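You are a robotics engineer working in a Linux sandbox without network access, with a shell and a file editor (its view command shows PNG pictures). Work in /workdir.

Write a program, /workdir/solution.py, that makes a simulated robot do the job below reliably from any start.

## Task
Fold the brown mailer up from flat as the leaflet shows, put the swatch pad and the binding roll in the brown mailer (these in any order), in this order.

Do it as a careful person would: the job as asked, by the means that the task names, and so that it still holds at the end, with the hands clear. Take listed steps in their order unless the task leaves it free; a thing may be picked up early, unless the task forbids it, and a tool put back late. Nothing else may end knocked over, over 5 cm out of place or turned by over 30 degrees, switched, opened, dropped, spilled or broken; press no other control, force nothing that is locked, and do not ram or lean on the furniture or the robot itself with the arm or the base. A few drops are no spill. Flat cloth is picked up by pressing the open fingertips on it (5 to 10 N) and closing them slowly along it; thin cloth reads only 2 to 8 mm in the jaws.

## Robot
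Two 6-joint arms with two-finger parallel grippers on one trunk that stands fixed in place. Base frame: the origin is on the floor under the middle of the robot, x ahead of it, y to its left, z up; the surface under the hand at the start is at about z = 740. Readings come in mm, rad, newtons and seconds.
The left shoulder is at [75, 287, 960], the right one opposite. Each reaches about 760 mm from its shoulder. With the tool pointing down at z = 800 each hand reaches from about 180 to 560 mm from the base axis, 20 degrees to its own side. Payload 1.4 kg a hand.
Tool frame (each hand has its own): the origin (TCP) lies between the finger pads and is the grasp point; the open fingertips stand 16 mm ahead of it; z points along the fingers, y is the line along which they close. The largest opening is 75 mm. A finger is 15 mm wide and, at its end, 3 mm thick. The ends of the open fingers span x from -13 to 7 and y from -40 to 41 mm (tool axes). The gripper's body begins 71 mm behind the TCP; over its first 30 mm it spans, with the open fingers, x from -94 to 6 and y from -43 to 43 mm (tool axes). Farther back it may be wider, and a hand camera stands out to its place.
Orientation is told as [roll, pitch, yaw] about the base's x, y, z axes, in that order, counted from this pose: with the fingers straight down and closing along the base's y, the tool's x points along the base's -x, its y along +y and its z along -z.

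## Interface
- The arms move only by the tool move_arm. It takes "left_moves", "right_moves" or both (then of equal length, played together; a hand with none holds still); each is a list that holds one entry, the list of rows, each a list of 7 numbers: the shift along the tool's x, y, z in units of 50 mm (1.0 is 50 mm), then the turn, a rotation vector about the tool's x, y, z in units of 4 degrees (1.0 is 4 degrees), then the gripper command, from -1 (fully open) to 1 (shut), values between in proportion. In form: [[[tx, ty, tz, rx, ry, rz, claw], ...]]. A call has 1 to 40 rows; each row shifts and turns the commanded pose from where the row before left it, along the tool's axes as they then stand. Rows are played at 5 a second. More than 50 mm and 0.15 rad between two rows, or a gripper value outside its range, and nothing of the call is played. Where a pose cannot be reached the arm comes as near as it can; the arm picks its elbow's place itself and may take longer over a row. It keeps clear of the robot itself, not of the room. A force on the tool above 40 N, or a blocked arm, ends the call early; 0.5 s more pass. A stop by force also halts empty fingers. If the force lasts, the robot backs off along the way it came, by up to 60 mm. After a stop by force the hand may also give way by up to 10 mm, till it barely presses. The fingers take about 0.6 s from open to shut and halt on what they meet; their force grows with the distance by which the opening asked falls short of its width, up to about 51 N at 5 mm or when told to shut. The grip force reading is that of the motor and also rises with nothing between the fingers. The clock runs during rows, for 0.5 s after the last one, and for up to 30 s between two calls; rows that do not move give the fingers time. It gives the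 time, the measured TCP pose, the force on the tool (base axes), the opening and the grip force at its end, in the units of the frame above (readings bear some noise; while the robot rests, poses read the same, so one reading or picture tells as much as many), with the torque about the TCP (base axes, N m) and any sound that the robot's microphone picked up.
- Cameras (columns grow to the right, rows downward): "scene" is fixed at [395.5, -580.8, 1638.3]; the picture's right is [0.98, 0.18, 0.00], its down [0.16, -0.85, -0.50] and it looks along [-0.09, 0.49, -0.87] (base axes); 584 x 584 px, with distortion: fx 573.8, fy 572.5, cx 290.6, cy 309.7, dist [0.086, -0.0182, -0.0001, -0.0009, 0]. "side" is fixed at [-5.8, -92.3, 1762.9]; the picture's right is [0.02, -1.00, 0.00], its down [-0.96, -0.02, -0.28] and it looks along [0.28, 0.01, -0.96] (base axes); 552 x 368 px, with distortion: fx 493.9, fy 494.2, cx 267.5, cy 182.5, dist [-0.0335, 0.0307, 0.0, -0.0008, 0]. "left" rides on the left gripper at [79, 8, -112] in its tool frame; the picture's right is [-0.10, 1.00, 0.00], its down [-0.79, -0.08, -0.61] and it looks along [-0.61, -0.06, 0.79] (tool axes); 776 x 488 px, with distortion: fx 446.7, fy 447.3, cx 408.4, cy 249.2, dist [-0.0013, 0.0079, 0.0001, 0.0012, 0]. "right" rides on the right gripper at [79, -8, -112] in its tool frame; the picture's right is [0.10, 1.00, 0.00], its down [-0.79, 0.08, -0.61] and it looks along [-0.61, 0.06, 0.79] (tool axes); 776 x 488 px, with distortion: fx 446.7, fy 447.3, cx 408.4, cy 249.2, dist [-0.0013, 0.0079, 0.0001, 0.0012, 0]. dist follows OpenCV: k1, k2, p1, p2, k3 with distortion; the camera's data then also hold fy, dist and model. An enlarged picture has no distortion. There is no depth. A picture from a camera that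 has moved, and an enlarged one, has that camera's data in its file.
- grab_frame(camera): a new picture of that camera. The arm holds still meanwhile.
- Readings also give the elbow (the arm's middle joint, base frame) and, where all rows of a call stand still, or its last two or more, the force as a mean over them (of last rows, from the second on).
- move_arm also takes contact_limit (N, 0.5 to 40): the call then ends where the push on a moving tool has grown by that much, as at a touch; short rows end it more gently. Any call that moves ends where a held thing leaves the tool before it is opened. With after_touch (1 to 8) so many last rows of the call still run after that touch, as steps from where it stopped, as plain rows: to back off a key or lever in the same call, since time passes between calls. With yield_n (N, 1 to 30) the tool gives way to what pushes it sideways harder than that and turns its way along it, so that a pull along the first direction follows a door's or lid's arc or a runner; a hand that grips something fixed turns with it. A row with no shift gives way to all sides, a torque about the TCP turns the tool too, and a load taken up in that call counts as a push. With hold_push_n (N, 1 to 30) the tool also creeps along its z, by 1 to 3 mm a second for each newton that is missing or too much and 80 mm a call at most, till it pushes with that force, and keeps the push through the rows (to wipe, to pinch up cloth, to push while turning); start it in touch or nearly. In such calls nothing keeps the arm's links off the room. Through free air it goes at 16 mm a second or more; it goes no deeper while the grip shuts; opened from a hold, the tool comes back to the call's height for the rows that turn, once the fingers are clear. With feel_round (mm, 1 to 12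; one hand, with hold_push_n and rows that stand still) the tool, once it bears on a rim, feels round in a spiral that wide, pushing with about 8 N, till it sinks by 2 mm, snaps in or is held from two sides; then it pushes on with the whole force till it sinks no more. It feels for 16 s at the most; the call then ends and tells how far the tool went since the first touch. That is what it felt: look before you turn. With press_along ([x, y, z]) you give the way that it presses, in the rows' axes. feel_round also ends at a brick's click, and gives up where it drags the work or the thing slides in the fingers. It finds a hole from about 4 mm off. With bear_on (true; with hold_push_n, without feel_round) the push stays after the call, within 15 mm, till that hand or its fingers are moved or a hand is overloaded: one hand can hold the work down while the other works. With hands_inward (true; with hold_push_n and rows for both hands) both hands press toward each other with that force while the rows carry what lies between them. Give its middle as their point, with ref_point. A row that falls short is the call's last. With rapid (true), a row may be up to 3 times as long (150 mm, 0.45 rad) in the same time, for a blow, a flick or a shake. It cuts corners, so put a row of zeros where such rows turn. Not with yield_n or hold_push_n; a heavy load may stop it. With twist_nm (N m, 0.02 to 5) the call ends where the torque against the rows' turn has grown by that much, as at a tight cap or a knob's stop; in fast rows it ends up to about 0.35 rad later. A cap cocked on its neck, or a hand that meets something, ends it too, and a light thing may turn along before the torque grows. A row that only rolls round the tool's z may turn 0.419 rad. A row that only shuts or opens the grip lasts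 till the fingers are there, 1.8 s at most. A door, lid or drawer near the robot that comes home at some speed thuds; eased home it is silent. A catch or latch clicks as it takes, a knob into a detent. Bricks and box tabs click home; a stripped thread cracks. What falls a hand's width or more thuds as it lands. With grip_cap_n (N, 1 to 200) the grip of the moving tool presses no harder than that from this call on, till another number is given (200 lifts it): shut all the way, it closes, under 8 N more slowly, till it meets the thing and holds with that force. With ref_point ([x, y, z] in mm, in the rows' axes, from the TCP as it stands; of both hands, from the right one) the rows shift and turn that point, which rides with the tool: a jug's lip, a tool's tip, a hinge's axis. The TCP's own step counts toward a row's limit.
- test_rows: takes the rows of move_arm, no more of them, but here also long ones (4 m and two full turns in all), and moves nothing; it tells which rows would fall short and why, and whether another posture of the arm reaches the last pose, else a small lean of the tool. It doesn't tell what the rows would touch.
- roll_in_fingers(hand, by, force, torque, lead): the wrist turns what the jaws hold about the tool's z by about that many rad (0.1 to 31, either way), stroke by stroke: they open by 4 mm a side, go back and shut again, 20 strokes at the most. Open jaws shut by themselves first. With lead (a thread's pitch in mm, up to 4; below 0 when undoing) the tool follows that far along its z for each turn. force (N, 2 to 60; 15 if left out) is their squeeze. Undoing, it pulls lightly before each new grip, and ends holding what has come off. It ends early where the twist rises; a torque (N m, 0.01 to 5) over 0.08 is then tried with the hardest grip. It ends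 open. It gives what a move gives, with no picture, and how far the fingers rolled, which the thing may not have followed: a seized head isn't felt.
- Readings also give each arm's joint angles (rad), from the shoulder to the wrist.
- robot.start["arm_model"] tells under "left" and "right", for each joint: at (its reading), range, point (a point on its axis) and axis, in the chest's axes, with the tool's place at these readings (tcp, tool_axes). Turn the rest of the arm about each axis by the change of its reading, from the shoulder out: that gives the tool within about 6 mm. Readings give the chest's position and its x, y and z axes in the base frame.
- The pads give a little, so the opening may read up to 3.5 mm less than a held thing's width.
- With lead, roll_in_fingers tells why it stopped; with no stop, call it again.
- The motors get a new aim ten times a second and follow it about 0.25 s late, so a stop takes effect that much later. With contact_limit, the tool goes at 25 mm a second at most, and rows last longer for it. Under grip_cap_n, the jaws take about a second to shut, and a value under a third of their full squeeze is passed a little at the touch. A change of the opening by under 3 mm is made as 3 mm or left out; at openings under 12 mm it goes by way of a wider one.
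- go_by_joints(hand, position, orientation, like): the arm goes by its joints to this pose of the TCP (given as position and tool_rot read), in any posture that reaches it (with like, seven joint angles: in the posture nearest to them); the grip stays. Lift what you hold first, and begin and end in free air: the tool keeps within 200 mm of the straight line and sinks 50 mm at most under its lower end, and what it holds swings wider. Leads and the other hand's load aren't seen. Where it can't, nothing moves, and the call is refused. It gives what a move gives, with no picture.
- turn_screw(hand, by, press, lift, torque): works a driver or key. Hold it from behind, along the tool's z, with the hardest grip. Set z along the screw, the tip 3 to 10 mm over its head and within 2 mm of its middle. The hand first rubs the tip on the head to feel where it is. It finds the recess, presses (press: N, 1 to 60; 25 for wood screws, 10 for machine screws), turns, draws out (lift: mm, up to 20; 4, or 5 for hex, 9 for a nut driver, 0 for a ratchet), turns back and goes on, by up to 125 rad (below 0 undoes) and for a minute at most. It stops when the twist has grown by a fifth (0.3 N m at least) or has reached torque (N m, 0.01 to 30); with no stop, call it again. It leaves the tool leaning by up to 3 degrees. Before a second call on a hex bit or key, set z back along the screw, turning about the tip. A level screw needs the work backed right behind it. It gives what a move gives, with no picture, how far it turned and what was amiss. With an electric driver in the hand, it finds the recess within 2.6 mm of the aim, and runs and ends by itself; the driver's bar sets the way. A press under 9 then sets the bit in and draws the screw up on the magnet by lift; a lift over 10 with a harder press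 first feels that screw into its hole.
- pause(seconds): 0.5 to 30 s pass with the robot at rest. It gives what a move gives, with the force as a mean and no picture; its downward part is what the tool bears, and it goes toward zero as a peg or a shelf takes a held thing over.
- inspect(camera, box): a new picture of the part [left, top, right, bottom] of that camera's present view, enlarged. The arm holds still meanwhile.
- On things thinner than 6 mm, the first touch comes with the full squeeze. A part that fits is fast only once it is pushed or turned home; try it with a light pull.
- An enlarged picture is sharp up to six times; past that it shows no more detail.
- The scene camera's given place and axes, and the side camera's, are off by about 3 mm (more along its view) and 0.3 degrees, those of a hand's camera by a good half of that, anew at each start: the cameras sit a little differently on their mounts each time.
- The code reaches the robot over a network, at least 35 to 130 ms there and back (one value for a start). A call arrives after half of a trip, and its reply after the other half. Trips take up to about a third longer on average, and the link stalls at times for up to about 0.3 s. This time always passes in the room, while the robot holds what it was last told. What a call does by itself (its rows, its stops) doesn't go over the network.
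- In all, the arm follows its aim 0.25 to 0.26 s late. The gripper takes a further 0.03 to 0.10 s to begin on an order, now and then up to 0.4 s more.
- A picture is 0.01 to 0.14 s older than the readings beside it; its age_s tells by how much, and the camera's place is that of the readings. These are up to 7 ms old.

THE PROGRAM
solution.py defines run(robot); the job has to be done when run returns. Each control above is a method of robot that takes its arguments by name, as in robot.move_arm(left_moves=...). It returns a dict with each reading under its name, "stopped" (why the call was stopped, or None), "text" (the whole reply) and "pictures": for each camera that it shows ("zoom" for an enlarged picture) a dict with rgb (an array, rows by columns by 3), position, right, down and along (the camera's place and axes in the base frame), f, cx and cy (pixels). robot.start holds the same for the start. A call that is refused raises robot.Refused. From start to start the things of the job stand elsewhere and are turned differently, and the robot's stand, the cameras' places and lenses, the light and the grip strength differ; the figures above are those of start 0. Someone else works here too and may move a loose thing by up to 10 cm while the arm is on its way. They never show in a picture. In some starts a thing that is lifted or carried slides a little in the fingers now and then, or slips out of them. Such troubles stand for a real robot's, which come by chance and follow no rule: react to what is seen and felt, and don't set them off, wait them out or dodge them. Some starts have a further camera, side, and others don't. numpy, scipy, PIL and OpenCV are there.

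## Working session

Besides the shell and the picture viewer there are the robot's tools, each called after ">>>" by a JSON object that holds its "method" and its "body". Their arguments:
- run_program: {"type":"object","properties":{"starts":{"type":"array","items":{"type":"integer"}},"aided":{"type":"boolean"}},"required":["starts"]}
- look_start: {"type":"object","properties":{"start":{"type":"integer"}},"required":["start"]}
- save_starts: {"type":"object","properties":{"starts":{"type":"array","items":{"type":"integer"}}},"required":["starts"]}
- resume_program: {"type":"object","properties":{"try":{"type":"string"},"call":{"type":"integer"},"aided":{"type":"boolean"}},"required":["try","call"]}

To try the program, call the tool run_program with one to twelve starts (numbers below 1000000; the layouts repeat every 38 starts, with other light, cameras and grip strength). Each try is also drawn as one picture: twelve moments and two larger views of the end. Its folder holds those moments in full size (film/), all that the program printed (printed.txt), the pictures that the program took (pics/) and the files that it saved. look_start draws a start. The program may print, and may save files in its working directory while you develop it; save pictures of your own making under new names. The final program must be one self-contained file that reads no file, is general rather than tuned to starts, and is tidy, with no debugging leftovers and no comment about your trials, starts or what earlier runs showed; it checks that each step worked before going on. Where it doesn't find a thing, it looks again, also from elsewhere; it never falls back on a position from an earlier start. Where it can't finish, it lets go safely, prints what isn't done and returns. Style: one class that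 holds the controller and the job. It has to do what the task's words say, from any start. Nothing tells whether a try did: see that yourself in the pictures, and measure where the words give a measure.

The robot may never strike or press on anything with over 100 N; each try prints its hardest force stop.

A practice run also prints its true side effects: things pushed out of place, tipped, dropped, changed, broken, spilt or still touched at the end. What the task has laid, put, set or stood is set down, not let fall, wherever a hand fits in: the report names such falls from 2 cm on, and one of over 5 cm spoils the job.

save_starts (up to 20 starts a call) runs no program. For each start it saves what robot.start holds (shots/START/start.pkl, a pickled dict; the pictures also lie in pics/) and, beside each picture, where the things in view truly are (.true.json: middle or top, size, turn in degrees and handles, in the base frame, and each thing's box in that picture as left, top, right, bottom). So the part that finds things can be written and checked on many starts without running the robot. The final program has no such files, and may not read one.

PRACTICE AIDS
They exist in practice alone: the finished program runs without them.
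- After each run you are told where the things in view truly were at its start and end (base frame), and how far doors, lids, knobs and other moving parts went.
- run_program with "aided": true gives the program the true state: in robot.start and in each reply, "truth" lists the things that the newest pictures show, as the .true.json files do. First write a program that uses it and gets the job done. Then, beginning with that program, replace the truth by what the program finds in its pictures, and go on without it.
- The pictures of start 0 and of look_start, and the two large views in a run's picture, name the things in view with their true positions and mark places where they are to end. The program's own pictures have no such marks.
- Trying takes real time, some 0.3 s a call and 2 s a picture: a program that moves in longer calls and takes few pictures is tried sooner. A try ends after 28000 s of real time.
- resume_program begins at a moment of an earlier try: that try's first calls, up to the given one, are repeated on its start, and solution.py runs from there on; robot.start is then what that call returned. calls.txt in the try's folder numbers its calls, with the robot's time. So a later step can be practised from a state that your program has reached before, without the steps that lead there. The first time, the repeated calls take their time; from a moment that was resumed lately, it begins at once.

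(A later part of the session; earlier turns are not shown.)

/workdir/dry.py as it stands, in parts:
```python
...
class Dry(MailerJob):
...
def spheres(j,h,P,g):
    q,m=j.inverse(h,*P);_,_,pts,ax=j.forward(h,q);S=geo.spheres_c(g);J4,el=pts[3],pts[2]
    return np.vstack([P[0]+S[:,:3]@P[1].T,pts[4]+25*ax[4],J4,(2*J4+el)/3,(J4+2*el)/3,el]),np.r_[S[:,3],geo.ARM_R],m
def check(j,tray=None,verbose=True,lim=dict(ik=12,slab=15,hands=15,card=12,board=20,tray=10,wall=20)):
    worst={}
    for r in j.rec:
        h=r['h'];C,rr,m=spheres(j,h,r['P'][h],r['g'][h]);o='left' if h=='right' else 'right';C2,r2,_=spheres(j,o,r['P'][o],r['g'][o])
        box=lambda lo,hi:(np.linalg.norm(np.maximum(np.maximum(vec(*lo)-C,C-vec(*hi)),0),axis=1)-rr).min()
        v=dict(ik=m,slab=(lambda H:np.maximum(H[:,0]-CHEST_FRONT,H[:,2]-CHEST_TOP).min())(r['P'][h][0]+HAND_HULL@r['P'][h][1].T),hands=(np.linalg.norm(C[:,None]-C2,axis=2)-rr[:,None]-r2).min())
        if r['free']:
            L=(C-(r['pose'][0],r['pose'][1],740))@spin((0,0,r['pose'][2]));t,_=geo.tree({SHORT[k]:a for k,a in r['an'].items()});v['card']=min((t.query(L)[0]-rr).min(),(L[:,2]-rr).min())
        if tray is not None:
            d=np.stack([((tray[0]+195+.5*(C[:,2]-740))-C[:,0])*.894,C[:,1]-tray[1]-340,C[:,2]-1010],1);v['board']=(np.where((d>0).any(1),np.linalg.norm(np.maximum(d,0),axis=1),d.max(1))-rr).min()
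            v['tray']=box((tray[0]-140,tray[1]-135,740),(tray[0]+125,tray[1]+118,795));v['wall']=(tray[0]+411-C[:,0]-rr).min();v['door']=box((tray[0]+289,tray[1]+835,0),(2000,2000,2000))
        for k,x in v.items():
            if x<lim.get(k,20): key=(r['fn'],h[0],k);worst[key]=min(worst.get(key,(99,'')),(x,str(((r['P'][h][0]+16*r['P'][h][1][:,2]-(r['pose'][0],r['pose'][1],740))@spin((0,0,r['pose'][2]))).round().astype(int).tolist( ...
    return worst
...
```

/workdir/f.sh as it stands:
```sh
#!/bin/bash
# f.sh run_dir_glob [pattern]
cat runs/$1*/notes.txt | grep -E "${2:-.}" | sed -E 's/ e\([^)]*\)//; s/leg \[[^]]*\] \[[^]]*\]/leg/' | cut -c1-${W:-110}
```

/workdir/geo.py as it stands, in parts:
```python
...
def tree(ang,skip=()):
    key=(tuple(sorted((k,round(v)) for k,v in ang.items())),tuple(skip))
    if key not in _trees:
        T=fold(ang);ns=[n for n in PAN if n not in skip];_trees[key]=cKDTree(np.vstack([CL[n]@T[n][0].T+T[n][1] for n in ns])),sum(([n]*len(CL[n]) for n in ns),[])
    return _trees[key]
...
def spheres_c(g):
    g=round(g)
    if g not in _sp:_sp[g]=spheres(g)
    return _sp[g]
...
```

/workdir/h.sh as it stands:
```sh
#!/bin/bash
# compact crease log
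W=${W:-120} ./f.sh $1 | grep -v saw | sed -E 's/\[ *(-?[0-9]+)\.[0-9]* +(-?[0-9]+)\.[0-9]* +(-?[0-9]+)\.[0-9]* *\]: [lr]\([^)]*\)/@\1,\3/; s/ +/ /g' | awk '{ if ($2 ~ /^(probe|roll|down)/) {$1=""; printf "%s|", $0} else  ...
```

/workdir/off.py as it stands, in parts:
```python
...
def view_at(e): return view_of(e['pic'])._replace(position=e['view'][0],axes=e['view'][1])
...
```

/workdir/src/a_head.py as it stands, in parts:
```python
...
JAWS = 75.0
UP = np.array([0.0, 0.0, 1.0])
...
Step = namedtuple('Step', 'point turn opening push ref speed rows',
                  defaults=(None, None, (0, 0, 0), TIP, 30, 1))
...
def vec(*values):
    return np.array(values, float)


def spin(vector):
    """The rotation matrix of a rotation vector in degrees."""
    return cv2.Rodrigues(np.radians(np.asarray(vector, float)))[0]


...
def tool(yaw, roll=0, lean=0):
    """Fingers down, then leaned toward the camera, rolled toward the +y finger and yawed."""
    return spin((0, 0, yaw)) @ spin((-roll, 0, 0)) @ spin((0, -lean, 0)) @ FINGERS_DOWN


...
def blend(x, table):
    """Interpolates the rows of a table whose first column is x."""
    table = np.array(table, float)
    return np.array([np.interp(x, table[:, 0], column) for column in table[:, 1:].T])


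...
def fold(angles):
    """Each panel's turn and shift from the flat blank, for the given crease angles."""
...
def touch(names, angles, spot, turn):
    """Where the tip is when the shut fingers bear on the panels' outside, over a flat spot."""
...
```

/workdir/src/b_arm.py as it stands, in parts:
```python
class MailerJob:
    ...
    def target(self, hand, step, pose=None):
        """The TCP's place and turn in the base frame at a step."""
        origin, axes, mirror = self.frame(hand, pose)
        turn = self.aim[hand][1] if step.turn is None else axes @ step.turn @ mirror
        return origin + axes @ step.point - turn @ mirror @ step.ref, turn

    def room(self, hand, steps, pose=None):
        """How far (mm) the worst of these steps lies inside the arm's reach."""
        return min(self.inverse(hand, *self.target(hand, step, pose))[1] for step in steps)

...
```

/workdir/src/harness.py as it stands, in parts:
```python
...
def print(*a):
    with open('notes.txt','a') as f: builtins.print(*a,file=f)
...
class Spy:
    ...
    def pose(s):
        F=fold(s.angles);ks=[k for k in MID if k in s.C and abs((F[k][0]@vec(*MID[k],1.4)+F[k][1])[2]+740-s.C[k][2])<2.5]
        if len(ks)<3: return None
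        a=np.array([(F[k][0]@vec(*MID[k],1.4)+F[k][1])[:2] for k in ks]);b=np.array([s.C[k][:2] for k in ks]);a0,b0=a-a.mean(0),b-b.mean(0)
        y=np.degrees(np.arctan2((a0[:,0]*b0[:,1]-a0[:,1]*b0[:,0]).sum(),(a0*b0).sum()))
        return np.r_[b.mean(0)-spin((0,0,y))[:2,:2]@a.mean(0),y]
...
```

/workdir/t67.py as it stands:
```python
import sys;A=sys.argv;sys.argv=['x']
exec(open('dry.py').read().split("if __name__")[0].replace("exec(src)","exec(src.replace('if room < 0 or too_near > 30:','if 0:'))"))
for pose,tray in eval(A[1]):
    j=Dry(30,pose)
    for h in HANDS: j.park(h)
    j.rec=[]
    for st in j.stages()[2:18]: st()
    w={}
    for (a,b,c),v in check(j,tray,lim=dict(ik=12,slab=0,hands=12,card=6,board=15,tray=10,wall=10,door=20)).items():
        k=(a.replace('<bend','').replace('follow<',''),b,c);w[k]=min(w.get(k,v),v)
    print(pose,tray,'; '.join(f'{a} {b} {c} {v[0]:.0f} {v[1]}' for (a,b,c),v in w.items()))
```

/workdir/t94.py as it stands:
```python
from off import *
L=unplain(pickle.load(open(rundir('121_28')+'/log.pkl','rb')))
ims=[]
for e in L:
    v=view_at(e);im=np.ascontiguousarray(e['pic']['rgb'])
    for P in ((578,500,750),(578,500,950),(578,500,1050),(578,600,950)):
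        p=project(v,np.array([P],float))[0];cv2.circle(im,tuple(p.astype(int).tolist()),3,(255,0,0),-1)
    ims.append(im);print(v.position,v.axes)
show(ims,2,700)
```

View /workdir/v/a.png

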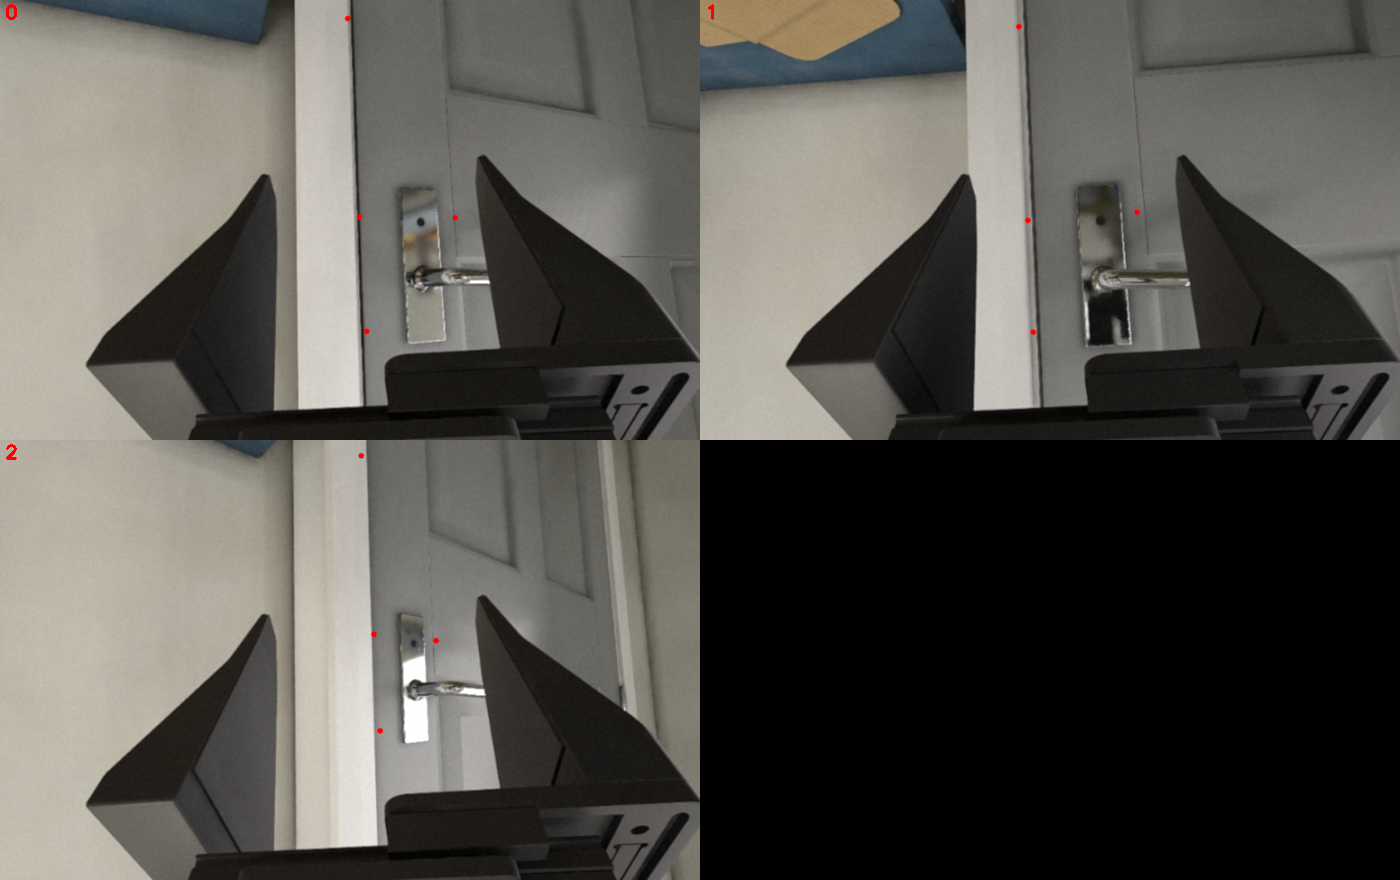

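```bash
cd /workdir; cat >> t94.py <<'E'
def tri(px):
    A=[];b=[]
    for e,p in zip(L,px):
        if p is None: continue
        v=view_at(e);p=np.array(p)*776/700;d=vec((p[0]-v.centre[0])/v.focal[0],(p[1]-v.centre[1])/v.focal[1],1)@v.axes
        n=vec(-d[1],d[0]);n/=np.linalg.norm(n);A.append(n);b.append(n@v.position[:2])
    return np.linalg.lstsq(np.array(A),np.array(b),rcond=None)[:2]
print(tri([(296,200),(267,100),(294,200)]),tri([(358,200),(330,200),(370,200)]),tri([(322,200),(267,100),(327,200)]),tri([(452,278),(412,278),(452,248)]))
E
python3 t94.py | tail -1
```

```text
(array([618.6, 438.5]), array([258.4])) (array([585.9, 501.9]), array([0.5])) (array([577.8, 451.7]), array([319.])) (array([539.9, 569.7]), array([17.4]))
```

```bash
cd /workdir; sed -i "s/v\['door'\]=box((tray\[0\]+289,tray\[1\]+835,0),(2000,2000,2000))/v['door']=min(box((tray[0]+283,tray[1]+780,0),(2000,2000,2000)),box((tray[0]+240,tray[1]+895,985),(2000,tray[1]+1030,1020)))/" dry.py; python3 t67.py "[((389,127,8),(289,-385)),((389,165,8),(289,-335)),((417,160,10),(339,-335)),((417,215,10),(339,-235)),((417,135,10),(389,-435))]"; cat t72.py; cat src/a3_room.py
```

```text
(389, 127, 8) (289, -385) lift_lid l door -18 [222,111,43]M; raise_back_wall l door -13 [186,153,78]M; land<land r slab -8 [-136,-67,-2]M; lift_front_wall r slab -8 [-136,-67,-3]M; fold_ear r board 4 [112,-127,41]M
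(389, 165, 8) (289, -335) lift_lid l door -15 [217,122,42]M; raise_back_wall l door -13 [186,164,78]F; land<land r slab -8 [-136,-67,-2]M; lift_front_wall r slab -8 [-136,-67,-3]M; fold_ear r board -0 [112,-127,41]M
(417, 160, 10) (339, -335) lift_lid l door 6 [217,122,42]M; raise_back_wall l door 8 [186,164,78]F; fold_ear r board 14 [112,-127,41]M
(417, 215, 10) (339, -235) fold_ear r board 1 [112,-127,41]M; fold_ear r tray 5 [-84,-147,20]M
(417, 135, 10) (389, -435) 
"""offline planner test on true geometry"""
import sys,time;A=sys.argv;sys.argv=['x']
exec(open('dry.py').read().split("if __name__")[0])
L=pickle.load(open('layouts.pkl','rb'))
class Plan(Dry):
    find_things=MailerJob.find_things;clear_way=MailerJob.clear_way
    def glance(s,names,centre,far): return None,dict.fromkeys(names,.9)
    def note(s,t):
        if t[:4] in('plan','TROU') or t[:4]=='pose' and not any(o[:4]=='pose' for o in s.out): s.out.append(t)
    def width(s,h): return 53 if s.opening[h]==0 else s.opening[h]
    def carry(s,name,*a):
        p=s.things[name];s.out.append(f'{name[-4:-3]}{p.round()}');super().carry(name,*a)
def setup(k,rng=None):
    d=L[k];j=Plan(30,d['M']);j.out=[];j.things={ROLL:vec(*d['roll'][:2],0),PAD:vec(*d['pad'][:2],d['pad'][2]%180)};t=d['tray']
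    j.table=ConvexHull([(t[0]-189,-600),(t[0]-189,t[1]+765),(t[0]+411,t[1]+765),(t[0]+411,-600)]).equations
    c=cells(np.arange(60,860,5.),np.arange(-560,640,5.),TABLE);x,y=c[...,0]-t[0],c[...,1]-t[1]
    m=((abs(x)<122)&(abs(y)<112))|((abs(abs(x)-60)<12)&(abs(y)<135))|((x>205)&(x<400)&(y<335)&(y>-100));c=c[m|(x>411)]
    j.clutter=c[cKDTree(moved(BLANK.data,j.pose)).query(c)[0]>15];j.berth=j.clutter
    for h in HANDS: j.travel(h,j.within_reach(h,Step((20,170,190),tool(-75,0,10))))
    j.rec=[];return j
if __name__=='__main__':
  for k in eval(A[1]):
    if L[k]['tray'] is None: continue
    j=setup(k);t0=time.time();S=j.stages()
    try:
        j.place_blank();t1=time.time()-t0
        j.angles={'front':88,'back':88,**{f'{h} {p}':90 for h in HANDS for p in('front ear','back ear','outer','top','inner')}}
        A_=dict(j.angles);j.angles.update({'right outer':0,'right top':0,'right inner':0});j.hold('left',(8,36),(-20,0,36));j.out.append('SIDE');j.clear_way(moved(SIDE_SWEEP.data,j.pose));j.angles=A_;j.out.append('PACK');S[12]();S[13]();S[14]()
    except Trouble as e: j.out.append(f'EXC {e}')
    o=' | '.join(j.out);o=re.sub(r'np.float64\((-?\d+)[.\d]*\)',r'\1',o).replace('array','').replace('.,',',').replace('. ',' ').replace('.]',']');o=re.sub(' +',' ',o).replace('[ ','[').replace(', ',',')
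    print(k,f'{t1:.0f}+{time.time()-t0:.0f}s',o,'CHECK','; '.join(f'{a} {b} {c} {v[0]:.0f}{v[1]}' for (a,b,c),v in check(j,L[k]['tray'],lim=dict(ik=5,slab=3,hands=10,card=5,board=5,tray=5,wall=20)).items()),flush=True)
def cells(xs, ys, z):
    return np.stack(np.broadcast_arrays(xs[:, None], ys, z), -1)


def seek_thing(view, name, centre, far):
    """The pose of the thing that best matches a view within that far, and how well (0 to 1)."""
    ticks = np.arange(-far - 60, far + 61, 2.0)
    plane = cells(centre[0] + ticks, centre[1] + ticks, TABLE + THINGS[name][2])
    colour = sample(view.colour, project(view, plane))
    (red, green, blue), chroma = cv2.split(colour), chroma_of(colour)
    offsets = cells(*[np.arange(-60, 61, 2.0)] * 2, 0)

    def match(mask, *parts):
        template = sum(weight * where / where.sum() for weight, where in parts)
        return cv2.matchTemplate(np.float32(mask), np.float32(template), cv2.TM_CCORR)

    def roll_scores(_):
        radius = np.linalg.norm(offsets, axis=-1)
        return match((red > 1.5 * green) & (red > 1.3 * blue), (-0.3, radius < 11),
                     (1, (radius > 15) & (radius < 27)), (-0.5, (radius > 28) & (radius < 34)))

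    def pad_scores(yaw):
        along, across, _ = np.moveaxis(abs(offsets @ spin((0, 0, yaw))), -1, 0)
        beyond = np.maximum(along - 46.5, across - 26.5)
        band = (beyond < 0) & (along < 17)
        white = match(np.clip((green - 115) / 40, 0, 1) * (abs(chroma) < 0.1), (-0.3, band),
                      (1, (beyond < 0) & (along > 18)), (-0.6, (beyond > 1) & (beyond < 7)))
        return white * np.minimum(match((blue > 1.25 * green) & (green < 95), (4, band)), 1)

    yaws = np.arange(0, 180, 4 if far < 150 else 10) if name == PAD else [0]
    scores = np.array(list(map(pad_scores if name == PAD else roll_scores, yaws)))
    best, row, column = np.unravel_index(scores.argmax(), scores.shape)
    return vec(*plane[row + 30, column + 30, :2], yaws[best]), scores.max()


def filled(corners):
    """Points spread over a convex polygon and along its rim."""
    corners, grid = np.array(corners, float), lattice((330, 10), (330, 10))
    rim = [np.linspace(a, b, int(np.linalg.norm(b - a) / 8) + 1, endpoint=False)
           for a, b in zip(corners, np.roll(corners, -1, 0))]
    return np.pad(np.vstack([grid[inside(corners, grid)], *rim]), ((0, 0), (0, 1)))


def moved(points, pose):
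    """The points of something that lies on the table at x, y and yaw, in the base frame."""
    return points @ spin((0, 0, pose[2])).T + (pose[0], pose[1], TABLE)


def piled(points, heights):
    return np.vstack([points + height * UP for height in heights])


def nearness(area, pose, points, margin):
    """How far each point comes inside this margin round an area of the mailer's frame."""
    local = (points - (pose[0], pose[1], TABLE)) @ spin((0, 0, pose[2]))
    return np.maximum(margin - area.query(local, distance_upper_bound=margin)[0], 0)


@lru_cache
def hand_balls(opening):
    """Balls that enclose a hand: their centres in the tool's frame, and their radii."""
    finger = ((0, -3, 12, 6), (-3, -2.5, -6, 9), (-19, -2.5, -6, 9), (-7, 1, -29, 13),
              (-36, 1, -29, 13), (-12, 5, -56, 18), (-40, 5, -56, 18), (-68, 5, -56, 18))
    balls = np.array([(x, s * (opening / 2 + y), z, r) for x, y, z, r in finger for s in (1, -1)]
                     + [(x, y, -85, 22) for x in (-75, -18) for y in (-22, 22)]
                     + [(-44, 0, -135, 32), (-44, 0, -180, 45), (86, 0, -124, 24)])
    return balls[:, :3], balls[:, 3]


HAND_HULL = np.vstack([np.linspace((x, s * y, z), (far_x, s * far_y, far_z), 6) for s in (1, -1)
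                       for x, y, z, far_x, far_y, far_z in ((7, 43, 16, 8, 68, -68),
                                                            (-13, 43, 16, -94, 68, -68),
                                                            (104, 20, -112, 100, 20, -135))])
PANEL_POINTS = [filled(panel.corners) for panel in PANELS.values()]
FOOTPRINTS = {ROLL: filled([27 * spin((0, 0, angle))[0, :2] for angle in range(0, 360, 30)]),
              PAD: filled([(46.5, 26.5), (46.5, -26.5), (-46.5, -26.5), (-46.5, 26.5)])}

# Areas of the mailer's frame: the flat blank, where the hands sweep no higher than the things
# before and while the right side is raised, where they come near anything taller, where the
# finished box goes, and the corners of what has to lie on the table.
BLANK = cKDTree(np.vstack(PANEL_POINTS))
LOW_SWEEP = cKDTree(np.vstack([BLANK.data, filled([(-30, 100), (-30, -240), (-66, -240), (-135, -165),
                                                   (-170, -100), (-170, 100)])]))
SIDE_SWEEP = cKDTree(filled([(66, -100), (62, -230), (25, -290), (-50, -290), (-66, -230),
                             (-66, -100)]))
HIGH_SWEEP = cKDTree(filled([(58, 180), (58, -180), (38, -312), (-130, -318), (-190, -250),
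                             (-190, 250), (-130, 318), (38, 312)]))
PACKING_ROOM = filled([(-90, 100), (-90, -130), (40, -130), (110, -185), (300, -185), (300, 100)])
FOOTING = np.array([(u, v, 0) for u, v in ((-64, 103), (-64, -103), (0, 235), (0, -235), (200, 0))])


def chest_gap(place, turn):
    """How far a hand could still move toward the robot; the chest's upper edge is bevelled."""
    x, _, z = (place + HAND_HULL @ turn.T).T
    return (x - CHEST_FRONT + 4 * np.maximum(z - CHEST_TOP, 0)).min()


def card_points(pose, angles):
    return np.vstack([points @ turn.T + shift
                      for points, turn, shift in zip(PANEL_POINTS, *placed(pose, angles))])


def map_table(views, known):
    """The table's edges, the spots where something unknown stands, and these with a margin."""
    def solid(mask):
        mask = cv2.morphologyEx(np.uint8(mask), cv2.MORPH_OPEN, np.ones((3, 3)))
        _, parts, sizes, _ = cv2.connectedComponentsWithStats(mask)
        return (mask > 0) & (sizes[parts, cv2.CC_STAT_AREA] > 50)

    spots = cells(np.arange(60, 860, 5.0), np.arange(-560, 640, 5.0), TABLE)
    seen = bare = 0
    for view in views:
        near = np.linalg.norm(spots - view.position, axis=-1) < 2.6 * (view.position[2] - TABLE)
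        colour = sample(view.colour, project(view, spots))
        bluest = np.percentile(np.append(chroma_of(view.colour)[view.table > 0], 0), 25)
        table = (sample(view.table, project(view, spots)) > 0.5) & (chroma_of(colour) < 0.55 * bluest)
        seen += near & (table | (colour[..., 1] > 75))
        bare += near & table
    covered = cKDTree(known).query(spots, distance_upper_bound=15)[0] < 15
    sure = solid((bare > 1) & (bare > 0.6 * seen))
    _, parts = cv2.connectedComponents(np.uint8(sure | covered))
    edges = ConvexHull(spots[sure & np.isin(parts, parts[covered])][:, :2]).equations
    open_edges = edges[(edges[:, 0] < 0.15) & (edges[:, 1] > -0.15)]
    taken = solid((bare < 0.3 * seen) & ~covered & (inset(open_edges, spots) > 12))
    return edges, spots[taken], spots[cv2.dilate(np.uint8(taken), np.ones((5, 5))) > 0]


def inset(edges, points):
    """How far points lie inside the table's edges."""
    return -(points[..., :2] @ edges[:, :2].T + edges[:, 2]).max(-1)
```

```bash
cd /workdir; cat > t95.py <<'E'
import sys;A=sys.argv;sys.argv=['x']
exec(open('dry.py').read().split("if __name__")[0])
j=Dry(30,(400,100,9));POSES=[vec(389,127,8),vec(417,60,9),vec(430,225,13),vec(410,130,6),vec(385,170,11)]
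def ev(step,ang,g):
    ik=min(j.room('left',[step],p) for p in POSES)
    j.pose=POSES[0];P=j.target('left',step);C,rr,m=spheres(j,'left',P,g);L=(C-(*j.pose[:2],740))@spin((0,0,j.pose[2]))
    door=(np.linalg.norm(np.maximum(vec(572,395)-C[:,:2],0),axis=1)+np.minimum((vec(572,395)-C[:,:2]).max(1),0)-rr).min()
    t,_=geo.tree({'B':ang});far=np.r_[geo.spheres_c(g)[:,2]<-40,[True]*5]
    d=t.query(L)[0]-rr
    return dict(ik=ik,door=door,card=d[far].min(),k=np.flatnonzero(far)[d[far].argmin()],table=(L[:,2]-rr).min())
def under(T,angle,out=0,above=0,U=198):
    yaw,roll,twist=blend(angle,T);turn,shift=fold({'back':angle})['back']
    return Step(turn@(U-out/2,142+out,0)+shift+above*UP,tool(yaw,roll)@spin((0,0,twist)),JAWS,0,(5.5,JAWS/2,-24),12)
def behind(T,angle,out=0):
    *turn,u,v=blend(angle,T);turn=tool(*turn)
    return Step(touch(['back','lid','left wing'],{'back':angle},(u,v),turn)+(0,out,0),turn,0)
def f(d): return ' '.join(f'{k}{v:.0f}' for k,v in d.items())
if __name__=='__main__':
  for T in ([(10,38,68,10),(35,32,76,25),(50,28,75,38),(70,20,68,52)],[(10,55,68,10),(35,44,76,25),(50,34,75,38),(70,20,68,52)],[(10,62,68,8),(35,50,76,22),(50,38,75,36),(70,22,68,52)]):
    print(T)
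    for a,o,ab in((10,48,10),(10,20,0),(10,0,0),(22,0,0),(35,0,0),(50,0,0),(55,55,0),(60,0,0)):
        s=under(T,a,o,ab);R=fold({'back':a})['back'][0].T@s.turn;print(' ',a,o,f(ev(s,a,75)),'dir',(100*R[:,2]).round(),'x',(100*R[:,0]).round())
  for T in ([(45,35,52,0,200,108),(70,25,45,0,200,108),(90,10,30,5,190,102)],[(45,50,52,0,190,108),(70,32,45,0,195,108),(90,10,30,5,190,102)],[(45,35,52,0,175,108),(70,25,45,0,190,108),(90,10,30,5,190,102)]):
    print(T)
    for a,o in((38,56),(45,56),(45,30),(45,0),(52,56),(58,0),(70,0),(75,62)): print(' ',a,o,f(ev(behind(T,a,o),a+(8 if a<55 else 0),0)))
E
python3 t95.py; grep -h "look.* back:" runs/120_start{11,31,5}/notes.txt | cut -c1-60 | grep -E "back:[3-9][0-9]"
```

```text
[(10, 38, 68, 10), (35, 32, 76, 25), (50, 28, 75, 38), (70, 20, 68, 52)]
  10 48 ik81 door-15 card62 k76 table12 dir [ 50. -73. -47.] x [-83. -56.  -2.]
  10 20 ik79 door-20 card34 k38 table4 dir [ 50. -73. -47.] x [-83. -56.  -2.]
  10 0 ik76 door-8 card14 k38 table6 dir [ 50. -73. -47.] x [-83. -56.  -2.]
  22 0 ik88 door-3 card14 k38 table36 dir [ 39. -78. -49.] x [-88. -47.   5.]
  35 0 ik76 door9 card14 k38 table65 dir [ 28. -82. -49.] x [-91. -39.  14.]
  50 0 ik67 door31 card14 k38 table86 dir [  9. -85. -51.] x [-95. -23.  21.]
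  55 55 ik55 door26 card69 k38 table68 dir [  0. -86. -51.] x [-95. -16.  26.]
  60 0 ik69 door50 card13 k38 table96 dir [ -8. -87. -49.] x [-95.  -8.  30.]
[(10, 55, 68, 10), (35, 44, 76, 25), (50, 34, 75, 38), (70, 20, 68, 52)]
  10 48 ik128 door-8 card62 k38 table12 dir [ 68. -53. -50.] x [-64. -77.  -5.]
  10 20 ik122 door-6 card32 k38 table4 dir [ 68. -53. -50.] x [-64. -77.  -5.]
  10 0 ik118 door-5 card11 k38 table6 dir [ 68. -53. -50.] x [-64. -77.  -5.]
  22 0 ik126 door-1 card13 k38 table36 dir [ 56. -61. -56.] x [-74. -67.  -0.]
  35 0 ik114 door8 card14 k38 table65 dir [ 41. -70. -58.] x [-83. -56.   8.]
  50 0 ik84 door29 card14 k38 table86 dir [ 15. -80. -58.] x [-93. -31.  19.]
  55 55 ik62 door31 card67 k43 table68 dir [  4. -83. -56.] x [-95. -22.  24.]
  60 0 ik75 door49 card13 k38 table96 dir [ -6. -84. -53.] x [-95. -12.  30.]
[(10, 62, 68, 8), (35, 50, 76, 22), (50, 38, 75, 36), (70, 22, 68, 52)]
  10 48 ik119 door-0 card60 k38 table12 dir [ 74. -44. -51.] x [-53. -85.  -4.]
  10 20 ik123 door-2 card30 k38 table4 dir [ 74. -44. -51.] x [-53. -85.  -4.]
  10 0 ik127 door1 card10 k38 table6 dir [ 74. -44. -51.] x [-53. -85.  -4.]
  22 0 ik124 door1 card12 k38 table36 dir [ 62. -53. -58.] x [-65. -76.   0.]
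  35 0 ik113 door8 card13 k38 table65 dir [ 47. -62. -62.] x [-75. -65.   8.]
  50 0 ik96 door27 card14 k38 table89 dir [ 18. -76. -62.] x [-90. -38.  20.]
  55 55 ik70 door34 card65 k43 table71 dir [  7. -79. -60.] x [-93. -27.  25.]
  60 0 ik82 door47 card14 k38 table97 dir [ -4. -82. -57.] x [-94. -17.  31.]
[(45, 35, 52, 0, 200, 108), (70, 25, 45, 0, 200, 108), (90, 10, 30, 5, 190, 102)]
  38 56 ik35 door-31 card53 k68 table34
  45 56 ik41 door-29 card55 k68 table53
  45 30 ik52 door-18 card31 k68 table53
  45 0 ik62 door-6 card9 k68 table53
  52 56 ik42 door-21 card54 k39 table77
  58 0 ik65 door10 card-1 k39 table94
  70 0 ik68 door27 card3 k38 table118
  75 62 ik46 door21 card52 k39 table122
[(45, 50, 52, 0, 190, 108), (70, 32, 45, 0, 195, 108), (90, 10, 30, 5, 190, 102)]
  38 56 ik94 door-10 card44 k68 table25
  45 56 ik99 door-5 card44 k68 table43
  45 30 ik108 door-3 card18 k68 table43
  45 0 ik116 door20 card-9 k68 table43
  52 56 ik86 door-7 card48 k68 table63
  58 0 ik97 door20 card-3 k55 table81
  70 0 ik90 door37 card0 k38 table111
  75 62 ik61 door22 card50 k39 table117
[(45, 35, 52, 0, 175, 108), (70, 25, 45, 0, 190, 108), (90, 10, 30, 5, 190, 102)]
  38 56 ik53 door-21 card52 k68 table19
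  45 56 ik58 door-16 card52 k68 table36
  45 30 ik68 door-8 card26 k68 table36
  45 0 ik79 door4 card-3 k68 table36
  52 56 ik50 door-16 card52 k68 table56
  58 0 ik66 door9 card-0 k55 table73
  70 0 ik72 door29 card-0 k39 table108
  75 62 ik50 door23 card49 k39 table115
[370] look36 n112 a0.92 back:63/62: l(-49,206,134) e(0,-2,-1
[377] look37 n101 a0.92 back:63/62: l(-51,202,134) e(-1,-4,-
[434] look38 n141 a0.91 back:90/89: l(-48,204,135) e(0,-1,0)
[526] look45 n109 a0.95 back:62/61: l(-50,207,137) e(0,0,2) 
[532] look46 n107 a0.95 back:62/61: l(-51,205,136) e(0,-1,1)
[587] look47 n93 a0.64 back:83/85: l(-52,205,135) e(-1,1,0) 
[339] look39 n113 a0.97 back:62/62: l(-49,206,134) e(0,0,-1)
[347] look40 n113 a0.96 back:62/62: l(-49,205,135) e(1,1,0) 
[404] look41 n157 a0.91 back:92/90: l(-51,205,135) e(0,1,0) 
```

```bash
cd /workdir; cat > t96.py <<'E'
exec(open('t95.py').read().split("if __name__=='__main__':\n  for T")[0])
for T,U in (([(10,52,68,10),(35,42,76,25),(50,32,75,38),(70,20,68,52)],182),([(10,58,68,10),(35,44,76,25),(50,32,75,38),(70,20,68,52)],182),([(10,58,64,10),(35,44,72,25),(50,32,73,38),(70,20,68,52)],182)):
    print(T,U,'|'.join(f' {a},{o}: '+f(ev(under(T,a,o,ab,U),a,75)) for a,o,ab in((10,48,10),(10,20,0),(10,0,0),(22,0,0),(35,0,0),(70,0,0))))
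for T in ([(54,45,48,0,185,108),(70,30,45,0,195,108),(90,10,30,5,190,102)],[(54,45,42,0,185,108),(70,30,42,0,195,108),(90,10,30,5,190,102)],[(54,40,40,0,180,108),(70,28,42,0,192,108),(90,10,30,5,190,102)]):
    print(T,'|'.join(f' {a},{o}: '+f(ev(behind(T,a,o),a+(8 if a<55 else 0),0)) for a,o in((45,50),(54,50),(54,25),(54,0),(62,0),(70,0),(75,62))))
E
python3 t96.py
```

```text
[(10, 52, 68, 10), (35, 42, 76, 25), (50, 32, 75, 38), (70, 20, 68, 52)] 182  10,48: ik132 door5 card59 k38 table9| 10,20: ik130 door6 card35 k38 table2| 10,0: ik126 door3 card13 k38 table3| 22,0: ik130 door6 card13 k38 table30| 35,0: ik106 door14 card14 k38 table56| 70,0: ik74 door77 card12 k38 table88
[(10, 58, 68, 10), (35, 44, 76, 25), (50, 32, 75, 38), (70, 20, 68, 52)] 182  10,48: ik117 door11 card57 k54 table9| 10,20: ik119 door10 card35 k38 table2| 10,0: ik125 door10 card12 k38 table3| 22,0: ik122 door8 card13 k38 table30| 35,0: ik113 door15 card14 k38 table56| 70,0: ik74 door77 card12 k38 table88
[(10, 58, 64, 10), (35, 44, 72, 25), (50, 32, 73, 38), (70, 20, 68, 52)] 182  10,48: ik144 door4 card57 k38 table7| 10,20: ik137 door7 card35 k38 table-1| 10,0: ik133 door9 card12 k38 table1| 22,0: ik137 door7 card13 k38 table27| 35,0: ik121 door15 card14 k38 table54| 70,0: ik74 door77 card12 k38 table88
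[(54, 45, 48, 0, 185, 108), (70, 30, 45, 0, 195, 108), (90, 10, 30, 5, 190, 102)]  45,50: ik82 door-14 card37 k68 table41| 54,50: ik91 door-3 card40 k68 table63| 54,25: ik100 door8 card18 k68 table63| 54,0: ik107 door23 card1 k69 table63| 62,0: ik94 door26 card-4 k39 table90| 70,0: ik85 door35 card1 k38 table112| 75,62: ik57 door22 card50 k39 table118
[(54, 45, 42, 0, 185, 108), (70, 30, 42, 0, 195, 108), (90, 10, 30, 5, 190, 102)]  45,50: ik70 door-14 card32 k68 table42| 54,50: ik80 door-9 card37 k68 table65| 54,25: ik88 door8 card18 k68 table65| 54,0: ik94 door22 card-2 k69 table65| 62,0: ik87 door27 card-5 k39 table91| 70,0: ik79 door33 card-1 k38 table112| 75,62: ik55 door21 card49 k39 table117
[(54, 40, 40, 0, 180, 108), (70, 28, 42, 0, 192, 108), (90, 10, 30, 5, 190, 102)]  45,50: ik56 door-14 card31 k68 table39| 54,50: ik65 door-7 card36 k68 table62| 54,25: ik73 door8 card17 k68 table62| 54,0: ik79 door18 card-1 k69 table62| 62,0: ik76 door22 card-3 k39 table87| 70,0: ik76 door31 card0 k38 table110| 75,62: ik53 door21 card48 k39 table116
```

```bash
cd /workdir; ./h.sh 120_start20 | sed -n '/stage 2/,/\[281\]/p' | cut -c1-1500; echo; ./h.sh 120_start0 | sed -n '/stage 2/,/\[166\]/p' | cut -c1-1500
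```

```text
== stage 2 at 121.9
[123] look26 n159 a0.81 front:-1/0: l(-71,220,150) F(-1,0,-1) g0/37 
[127] look27 n50 a0.92 : l(-89,61,86) F(-1,0,0) g70/0 M[-1 -5 0] 
 down 2 @-54,6 F(-1,-1,25) g70/0 M[-1 -5 0]| probe2.5 @-56,6 F(0,0,22) g54/0 M[-2 -5 0]| probe1.2 @-56,6 F(-1,-2,22) g54/0 M[-2 -5 0]| probe-0.1 @-58,6 F(0,-2,24) g55/4 M[-3 -6 0]| probe-1.4 @-62,5 F(2,-1,24) g58/8 M[-3 -5 0]| probe-2.7 @-67,5 F(-1,-3,28) g55/6 M[-3 -5 0]| down 2 @-44,6 F(-2,-1,25) g70/0 M[-5 -3 0]| down 2 @-49,6 F(-2,-2,25) g72/0 M[-3 -3 0]| probe2.5 @-51,6 F(-2,-1,18) g54/0 M[-5 -3 0]| probe1.2 @-52,6 F(0,-1,17) g55/0 M[-6 -3 0]| probe-0.1 @-54,6 F(0,0,20) g54/5 M[-6 -3 0]|
[163] TROUBLE a move ended early (stopped in row 3 (left hand): the force on the tool passed its limit at 40 N (the read
[171] look28 n191 a0.83 : l(-65,223,148) F(-1,0,-1) g53/0 
[172] look29 n195 a0.82 front:-1/0: l(-69,222,147) F(1,1,0) g53/0 
[176] look30 n45 a0.92 : l(-89,60,86) F(1,-1,-1) g71/0 M[-1 -4 0] 
 down 2 @-55,5 F(0,-1,24) g71/0 M[-1 -4 0]| probe2.5 @-56,5 F(0,-1,19) g55/0 M[-2 -5 0]| probe1.2 @-57,6 F(0,-2,20) g54/0 M[-3 -5 0]| probe-0.1 @-58,5 F(-1,-1,20) g55/0 M[-3 -5 0]| probe-1.4 @-57,5 F(-3,-2,21) g64/15 M[-3 -5 0]| probe-2.7 @-57,6 F(-3,-1,23) g64/15 M[-3 -5 0]| roll-3 @-60,4 F(-7,-2,22) g64/15 M[-3 -5 1]| roll2 @-60,5 F(-8,-1,24) g64/14 front=6 M[-3 -5 1]| roll6 @-61,5 F(-8,-2,27) g64/13 front=11 M[-3 -5 1]| roll11 @-62,5 F(-7,-3,28) g63/15 front=16 M[-3 -5 1]| roll15 @-62,5 F(-7,-2,26) g63/15 front=21 M[-3 -5 0]| roll20 @-69,7 F(-7,-1,16) g57/9 front=24 M[-3 -5 0]| roll24 @-71,7 F(-5,-3,29) g54/16 front=26 M[-2 -5 0]| roll29 @-71,7 F(-4,-2,29) g54/15 front=30 M[-2 -5 0]| roll33 @-71,8 F(-3,-2,24) g54/15 front=35 M[-2 -5 0]| roll38 @-71,8 F(1,-5,26) g54/15 front=39 M[-2 -5 0]|
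[217] look31 n202 a0.84 front:16/16: l(-70,226,147) F(-3,-1,0) g75/0 front=16 
== stage 3 at 217.2
[231] hold: r(-23,51,3) F(1,-2,8) g0/38 
[233] hold: r(-23,50,1) F(2,-2,12) g0/37 
[234] hold: r(-25,51,-2) F(3,-4,15) g0/38 
[235] hold: r(-25,50,-3) F(2,-2,19) g0/37 
[236] look32 n178 a0.82 back:0/-0: l(-71,221,148) F(2,1,-1) g75/0 
[240] look33 n63 a0.91 : l(86,111,83) F(-3,2,0) g68/0 
 down 3 @56,7 F(3,-1,24) g68/0| probe2.6 @56,7 F(1,-2,22) g53/0| probe1.3 @57,7 F(-1,-2,21) g52/4| probe0.0 @58,7 F(1,-1,22) g62/11| probe-1.3 @56,7 F(2,-1,22) g62/13| roll-1 @57,8 F(5,0,27) g62/12| roll3 @56,8 F(7,0,27) g61/11 back=4| roll8 @57,8 F(4,0,27) g44/0 back=0|
[269] look34 n178 a0.82 back:0/0: l(-69,221,148) F(-2,-1,-1) g75/0 
[269] TROUBLE the crease of the back panel does not stay folded: l(-69,221,148) F(-2,-1,-1) g75/0 
[281] look35 n153 a0.77 : l(-47,236,150) F(2,0,0) g75/0 

== stage 2 at 125.7
[126] look26 n194 a0.98 front:0/0: l(-71,218,151) F(-2,-1,-1) g0/39 
[130] look27 n63 a0.96 : l(-90,64,87) F(-3,2,-1) g71/0 
 down 3 @-55,6 F(-1,-1,20) g71/0| probe2.6 @-56,7 F(-1,0,22) g55/0| probe1.3 @-56,6 F(0,0,24) g55/0| probe0.0 @-56,6 F(-1,-1,24) g63/13| probe-1.3 @-56,6 F(-2,-2,25) g63/13| roll-1 @-59,5 F(-8,-2,23) g63/14| roll3 @-60,6 F(-8,-2,30) g63/13 front=5| roll8 @-61,6 F(-6,-1,22) g63/15 front=11| roll12 @-62,7 F(-6,-1,26) g62/15 front=16| roll17 @-63,7 F(-6,-2,27) g62/14 front=20| roll21 @-64,8 F(-4,-1,26) g61/14 front=25| roll26 @-70,9 F(-8,0,21) g56/10 front=29| roll30 @-73,10 F(-3,-2,25) g42/0 front=7|
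[166] look28 n222 a0.97 front:5/7: l(-73,220,149) F(0,0,0) g74/0 
```

```bash
cd /workdir; ./h.sh 120_start31 | sed -n '/stage 2/,/\[411\]/p' | cut -c1-2200; echo; ./h.sh 120_start5 | sed -n '/stage 2/,/\[195\]/p' | cut -c1-1500
```

```text
== stage 2 at 123.3
[124] look26 n161 a0.98 front:-0/0: l(-72,220,148) F(1,-1,0) g0/44 
[128] look27 n70 a0.97 : l(-90,64,86) F(0,1,1) g71/0 
 down 2 @-61,2 F(-1,1,17) g71/0| down 2 @-57,2 F(0,-2,19) g71/0| probe2.5 @-60,1 F(-1,-1,24) g55/0| probe1.2 @-61,1 F(0,-2,24) g55/0 M[-3 0 0]| probe-0.1 @-62,1 F(-1,-1,25) g54/0 M[-3 0 0]| probe-1.4 @-63,1 F(1,-2,25) g60/7 M[-4 0 0]| probe-2.7 @-60,1 F(-4,-2,24) g66/9 M[-4 0 0]| roll-3 @-60,2 F(-8,-1,25) g66/8 M[-4 0 0]| roll2 @-60,2 F(-6,-2,27) g65/17 front=6 M[-3 0 0]| roll6 @-60,3 F(-7,-2,27) g65/15 front=10 M[-3 0 0]| roll11 @-59,3 F(-7,-2,26) g65/17 front=15 M[-3 0 0]| roll15 @-60,4 F(-7,0,24) g64/15 front=21 M[-3 0 0]| roll20 @-60,5 F(-6,-1,27) g64/15 front=26 M[-3 0 0]| roll24 @-65,5 F(-7,-1,27) g59/11 front=30 M[-3 0 0]| roll29 @-69,5 F(-7,0,22) g48/0 front=9| roll33 @-70,6 F(-2,-2,34) g44/0|
[173] look28 n210 a0.97 front:9/9: l(-78,221,151) F(3,-1,1) g75/0 
[173] TROUBLE the crease of the front panel does not stay folded: l(-78,221,151) F(3,-1,1) g75/0 
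[177] look29 n217 a0.97 : l(-71,220,150) F(-1,0,1) g75/0 
[178] look30 n208 a0.97 front:7/9: l(-70,220,151) F(-2,1,-1) g75/0 
[182] look31 n66 a0.97 : l(-80,63,89) F(0,1,1) g70/0 
 down 9 @-59,2 F(0,1,23) g70/0| probe8.9 @-60,3 F(-1,0,21) g54/0| probe7.6 @-61,2 F(-1,-2,22) g63/11 M[-3 -1 0]| probe6.3 @-63,2 F(-2,-1,22) g62/10 M[-4 -1 0]| probe5.0 @-64,2 F(-1,-2,21) g62/10 M[-4 -1 0]| probe3.7 @-65,2 F(-3,-1,22) g62/16 M[-5 -1 0]| roll4 @-65,2 F(-6,-1,27) g62/15 M[-5 -1 0]| roll8 @-64,3 F(-7,-1,24) g61/14 front=14 M[-5 -1 0]| roll13 @-65,3 F(-6,0,26) g61/12 front=20 M[-5 -1 0]| roll17 @-65,4 F(-7,0,25) g60/14 front=24 M[-4 -1 0]| roll22 @-69,5 F(-4,-4,28) g57/11 front=28 M[-5 -1 0]| roll26 @-71,6 F(-7,0,25) g54/16 front=31 M[-4 -2 0]| roll31 @-71,6 F(-6,0,26) g54/15 front=35 M[-4 -1 0]| roll35 @-71,7 F(-5,-1,28) g54/15 front=40 M[-4 -2 0]| roll40 @-71,7 F(-7,1,26) g54/15 front=44 M[-4 -2 0]|
[220] look32 n243 a0.97 front:20/21: l(-75,219,150) F(2,0,0) g74/0 front=21 
== stage 3 at 220.2
[234] hold: r(-23,51,8) F(3,-1,6) g0/45 
[235] hold: r(-22,52,8) F(-5,1,18) g0/45 
[236] look33 n179 a0.97 back:0/-0: l(-71,219,151) F(1,0,0) g74/0 
[240] look34 n82 a0.91 : l(89,113,85) F(-3,2,0) g68/0 
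 down 3 @56,3 F(2,-2,21) g67/0| probe2.7 @56,3 F(2,-1,21) g52/0| probe1.4 @57,3 F(1,-1,21) g53/0| probe0.1 @58,3 F(0,-2,22) g53/4| probe-1.2 @65,2 F(0,-1,21) g51/24| down 3 @47,3 F(-1,1,20) g68/0| down 3 @51,3 F(-1,0,22) g67/0| probe2.7 @51,4 F(1,-2,21) g53/0| probe1.4 @51,3 F(-3,-1,22) g53/2| probe0.1 @53,3 F(-3,-2,22) g53/6| probe-1.2 @57,3 F(-2,0,21) g52/5| probe-2.5 @60,3 F(-3,-1,23) g51/1| probe-3.8 @62,4 F(-3,-2,25) g50/0| probe-5.1 @59,6 F(-3,-3,26) g53/0| probe-6.4 @62,6 F(-4,-2,27) g50/0| probe-7.7 @58,6 F(-3,-2,29) g53/0| probe-9.0 @59,7 F(-4,-2,30) g52/0| down 3 @44,3 F(2,-1,20) g68/0| down 3 @45,3 F(1,0,24) g67/0| probe2.7 @45,3 F(0,0,23) g52/0| probe1.4 @45,3 F(-1,0,22) g53/0| probe0.1 @48,3 F(-3,0,22) g53/5| probe-1.2 @51,3 F(-1,-1,23) g54/7| probe-2.5 @55,3 F(-3,1,22) g52/1| probe-3.8 @58,3 F(-4,1,23) g50/0| probe-5.1 @59,4 F(-4,-2,25) g50/0| probe-6.4 @56,6 F(-6,-1,26) g53/0| probe-7.7 @55,6 F(-2,-2,28) g52/0| probe-9.0 @58,7 F(-3,-1,28) g50/0| down 3 @35,3 F(0,0,22) g68/0| down 3 @39,3 F(-1,0,21) g68/0| probe2.7 @40,3 F(-1,0,23) g53/0| probe1.4 @40,3 F(-2,-1,23) g53/0| probe0.1 @43,3 F(-1,-3,24) g53/6| probe-1.2 @48,3 F(0,-3,24) g53/5| down 3 @30,3 F(0,1,22) g68/0|
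[348] TROUBLE the finger does not catch the rim of the back wall: l(66,115,17) F(1,-1,-1) g71/0 
[361] look35 n189 a0.96 : l(-66,222,151) F(1,0,1) g71/0 
[374] hold: r(-31,61,1) F(3,-3,21) g0/44 M[25 8 1] 
[374] look36 n101 a0.96 back:-0/-0: l(-83,215,151) F(1,-1,0) g71/0 M[8 2 0] 
[378] look37 n86 a0.93 : l(78,112,88) F(-5,3,-1) g67/0 
 down 2 @54,3 F(2,-1,22) g67/0| probe2.5 @55,3 F(1,-1,23) g52/0| probe1.2 @55,3 F(-2,1,23) g52/5| probe-0.1 @54,3 F(3,-2,23) g64/10| probe-1.4 @54,3 F(4,-2,22) g63/16| roll-1 @52,2 F(6,-2,28) g63/16| roll3 @53,1 F(7,-1,25) g63/16 back=5| roll8 @53,1 F(7,-1,26) g63/14 back=10| roll12 @52,1 F(6,-2,25) g63/14 back=15 Lbe=5| roll17 @53,0 F(6,-1,27) g62/16 back=20| roll21 @58,1 F(2,0,26) g41/0 back=4 Lbe=0 lid=-2|
[411] look38 n188 a0.97 back:2/4: l(-70,219,151) F(3,0,1) g75/0 

== stage 2 at 155.9
[157] look28 n187 a0.97 front:0/0: l(-70,220,149) F(-2,-1,-1) g0/41 
[161] look29 n68 a0.95 : l(-89,62,86) F(0,1,1) g71/0 M[-1 -3 0] 
 down 3 @-54,8 F(-1,-1,20) g70/0 M[-1 -3 0]| probe2.5 @-55,8 F(-1,-1,23) g54/0 M[-2 -2 0]| probe1.2 @-56,8 F(-2,-1,22) g54/0 M[-3 -3 0]| probe-0.1 @-57,7 F(0,-1,26) g59/7 M[-3 -3 0]| probe-1.4 @-53,8 F(-5,-2,26) g68/15 M[-3 -3 0]| roll-1 @-57,6 F(-8,-3,24) g68/15 M[-3 -3 0]| roll3 @-57,7 F(-8,-3,27) g68/14 front=5 M[-2 -3 0]| roll8 @-58,7 F(-9,-3,27) g68/13 front=10 M[-2 -3 0]| roll12 @-59,7 F(-7,-2,24) g67/16 front=16 M[-2 -3 0]| roll17 @-59,7 F(-7,-2,25) g67/14 front=21 M[-2 -3 0]| roll21 @-60,8 F(0,-2,22) g44/0 front=5 M[-2 -3 0]|
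[195] look30 n236 a0.97 front:4/5: l(-68,223,149) F(3,0,1) g75/0 
```

```bash
cd /workdir; W=120 ./f.sh 120_start11 | sed -n '/stage 7/,/\[664\] TR/p' | grep -v saw
```

```text
== stage 7 at 488.1
[502] hold: l(35,38,7) F(-2,1,24) g50/0 back=87 M[ 6 -1  0] 
[505] look41 n127 a0.91 front:55/56: r(-30,246,138) F(4,-3,0) g0/35   
[516] leg: r(-70,69,49) F(-4,2,-1) g0/35 front=89  
[518] leg: r(-59,68,48) F(-6,1,3) g0/34 front=101  
[519] leg: r(-49,68,44) F(-5,2,2) g0/34 front=114  
[521] leg: r(-41,67,37) F(-5,2,2) g0/34 front=128  
[522] over136: r(-37,68,35) F(-6,0,2) g0/35 front=134  
[523] over142: r(-34,68,32) F(-5,-1,6) g0/35 Lfe=-4 front=137 Rfe=-4  
[525] over146: r(-33,68,29) F(-6,-1,8) g0/35 Lfe=-12 front=141 Rfe=-12  
[526] over149: r(-32,68,27) F(-8,3,9) g0/34 Lfe=-18 front=143 Rfe=-18  
[527] over149: r(-32,68,27) F(-7,1,8) g0/34 Lfe=-20 Rfe=-20  
[552] look42 n120 a0.91 front:86/86: r(-27,245,138) F(-1,1,0) g0/34 Lfe=-10 front=86 Rfe=-10  
== stage 8 at 555.8
[559] look43 n128 a0.88 Rbe:-19/-19: r(-49,206,137) F(3,-2,0) g0/35   
[567] look44 n87 a0.90 Rbe:-19/-19: r(54,158,134) F(-1,1,0) g0/34   
[571] behind: r(109,131,43) F(-2,1,1) g0/35   
[572] leg: r(84,143,38) F(2,-1,0) g0/35 Rbe=1  
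[574] leg: r(67,146,40) F(2,-2,-1) g0/35 Rbe=15  
[575] leg: r(52,139,36) F(1,1,1) g0/35 Rbe=32  
[577] leg: r(33,129,27) F(2,1,0) g0/35 back=88 Rbe=57 lid=-1  
[578] leg: r(28,113,28) F(-1,1,1) g0/34 Rbe=80  
[579] leg: r(27,93,27) F(0,2,1) g0/35 back=85 Rbe=106  
[580] leg: r(33,77,26) F(1,-1,-1) g0/35 back=82 Rbe=129  
[582] leg: r(40,69,28) F(1,0,0) g0/35 back=80 Rbe=140  
[582] leg: r(43,65,25) F(-2,2,1) g0/35 Rbe=146  
[583] leg: r(44,64,25) F(-2,3,1) g0/34 Rbe=149  
[596] held: r(45,64,25) F(0,0,1) g0/34   
[607] look45 n100 a0.86 Rbe:88/89: r(-52,205,137) F(4,-3,0) g0/35 Rbe=89  
== stage 9 at 610.3
[614] look46 n122 a0.91 Rfe:-10/-10: r(-26,246,138) F(-2,2,-2) g0/35   
[623] behind: r(-101,139,24) F(-1,2,1) g0/35   
[625] leg: r(-75,149,30) F(0,-1,2) g0/35 Rfe=-1  
[626] leg: r(-59,147,28) F(-2,1,-1) g0/35 Rfe=17  
[628] leg: r(-42,137,28) F(-2,2,0) g0/35 Rfe=38  
[629] leg: r(-29,121,29) F(-3,3,2) g0/35 Rfe=68  
[631] leg: r(-16,108,30) F(-3,2,0) g0/34 Rfe=89  
[632] leg: r(-23,94,23) F(1,1,-1) g0/35 front=84 Rfe=104  
[633] leg: r(-31,78,23) F(3,0,0) g0/35 front=82 Rfe=125  
[634] leg: r(-41,69,22) F(-1,2,1) g0/35 front=80 Rfe=140  
[635] leg: r(-44,66,22) F(-3,2,0) g0/35 Rfe=146  
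[636] leg: r(-46,65,23) F(-4,3,2) g0/35 front=77  
[649] held: r(-45,65,23) F(-1,1,0) g0/35   
[660] look47 n108 a0.97 Rfe:19/88: r(-27,247,138) F(-5,2,0) g0/34 Rfe=88  
[664] TROUBLE the crease of the right front ear panel does not stay folded: r(-70,220,151) F(1,-1,0) g0/35   
```

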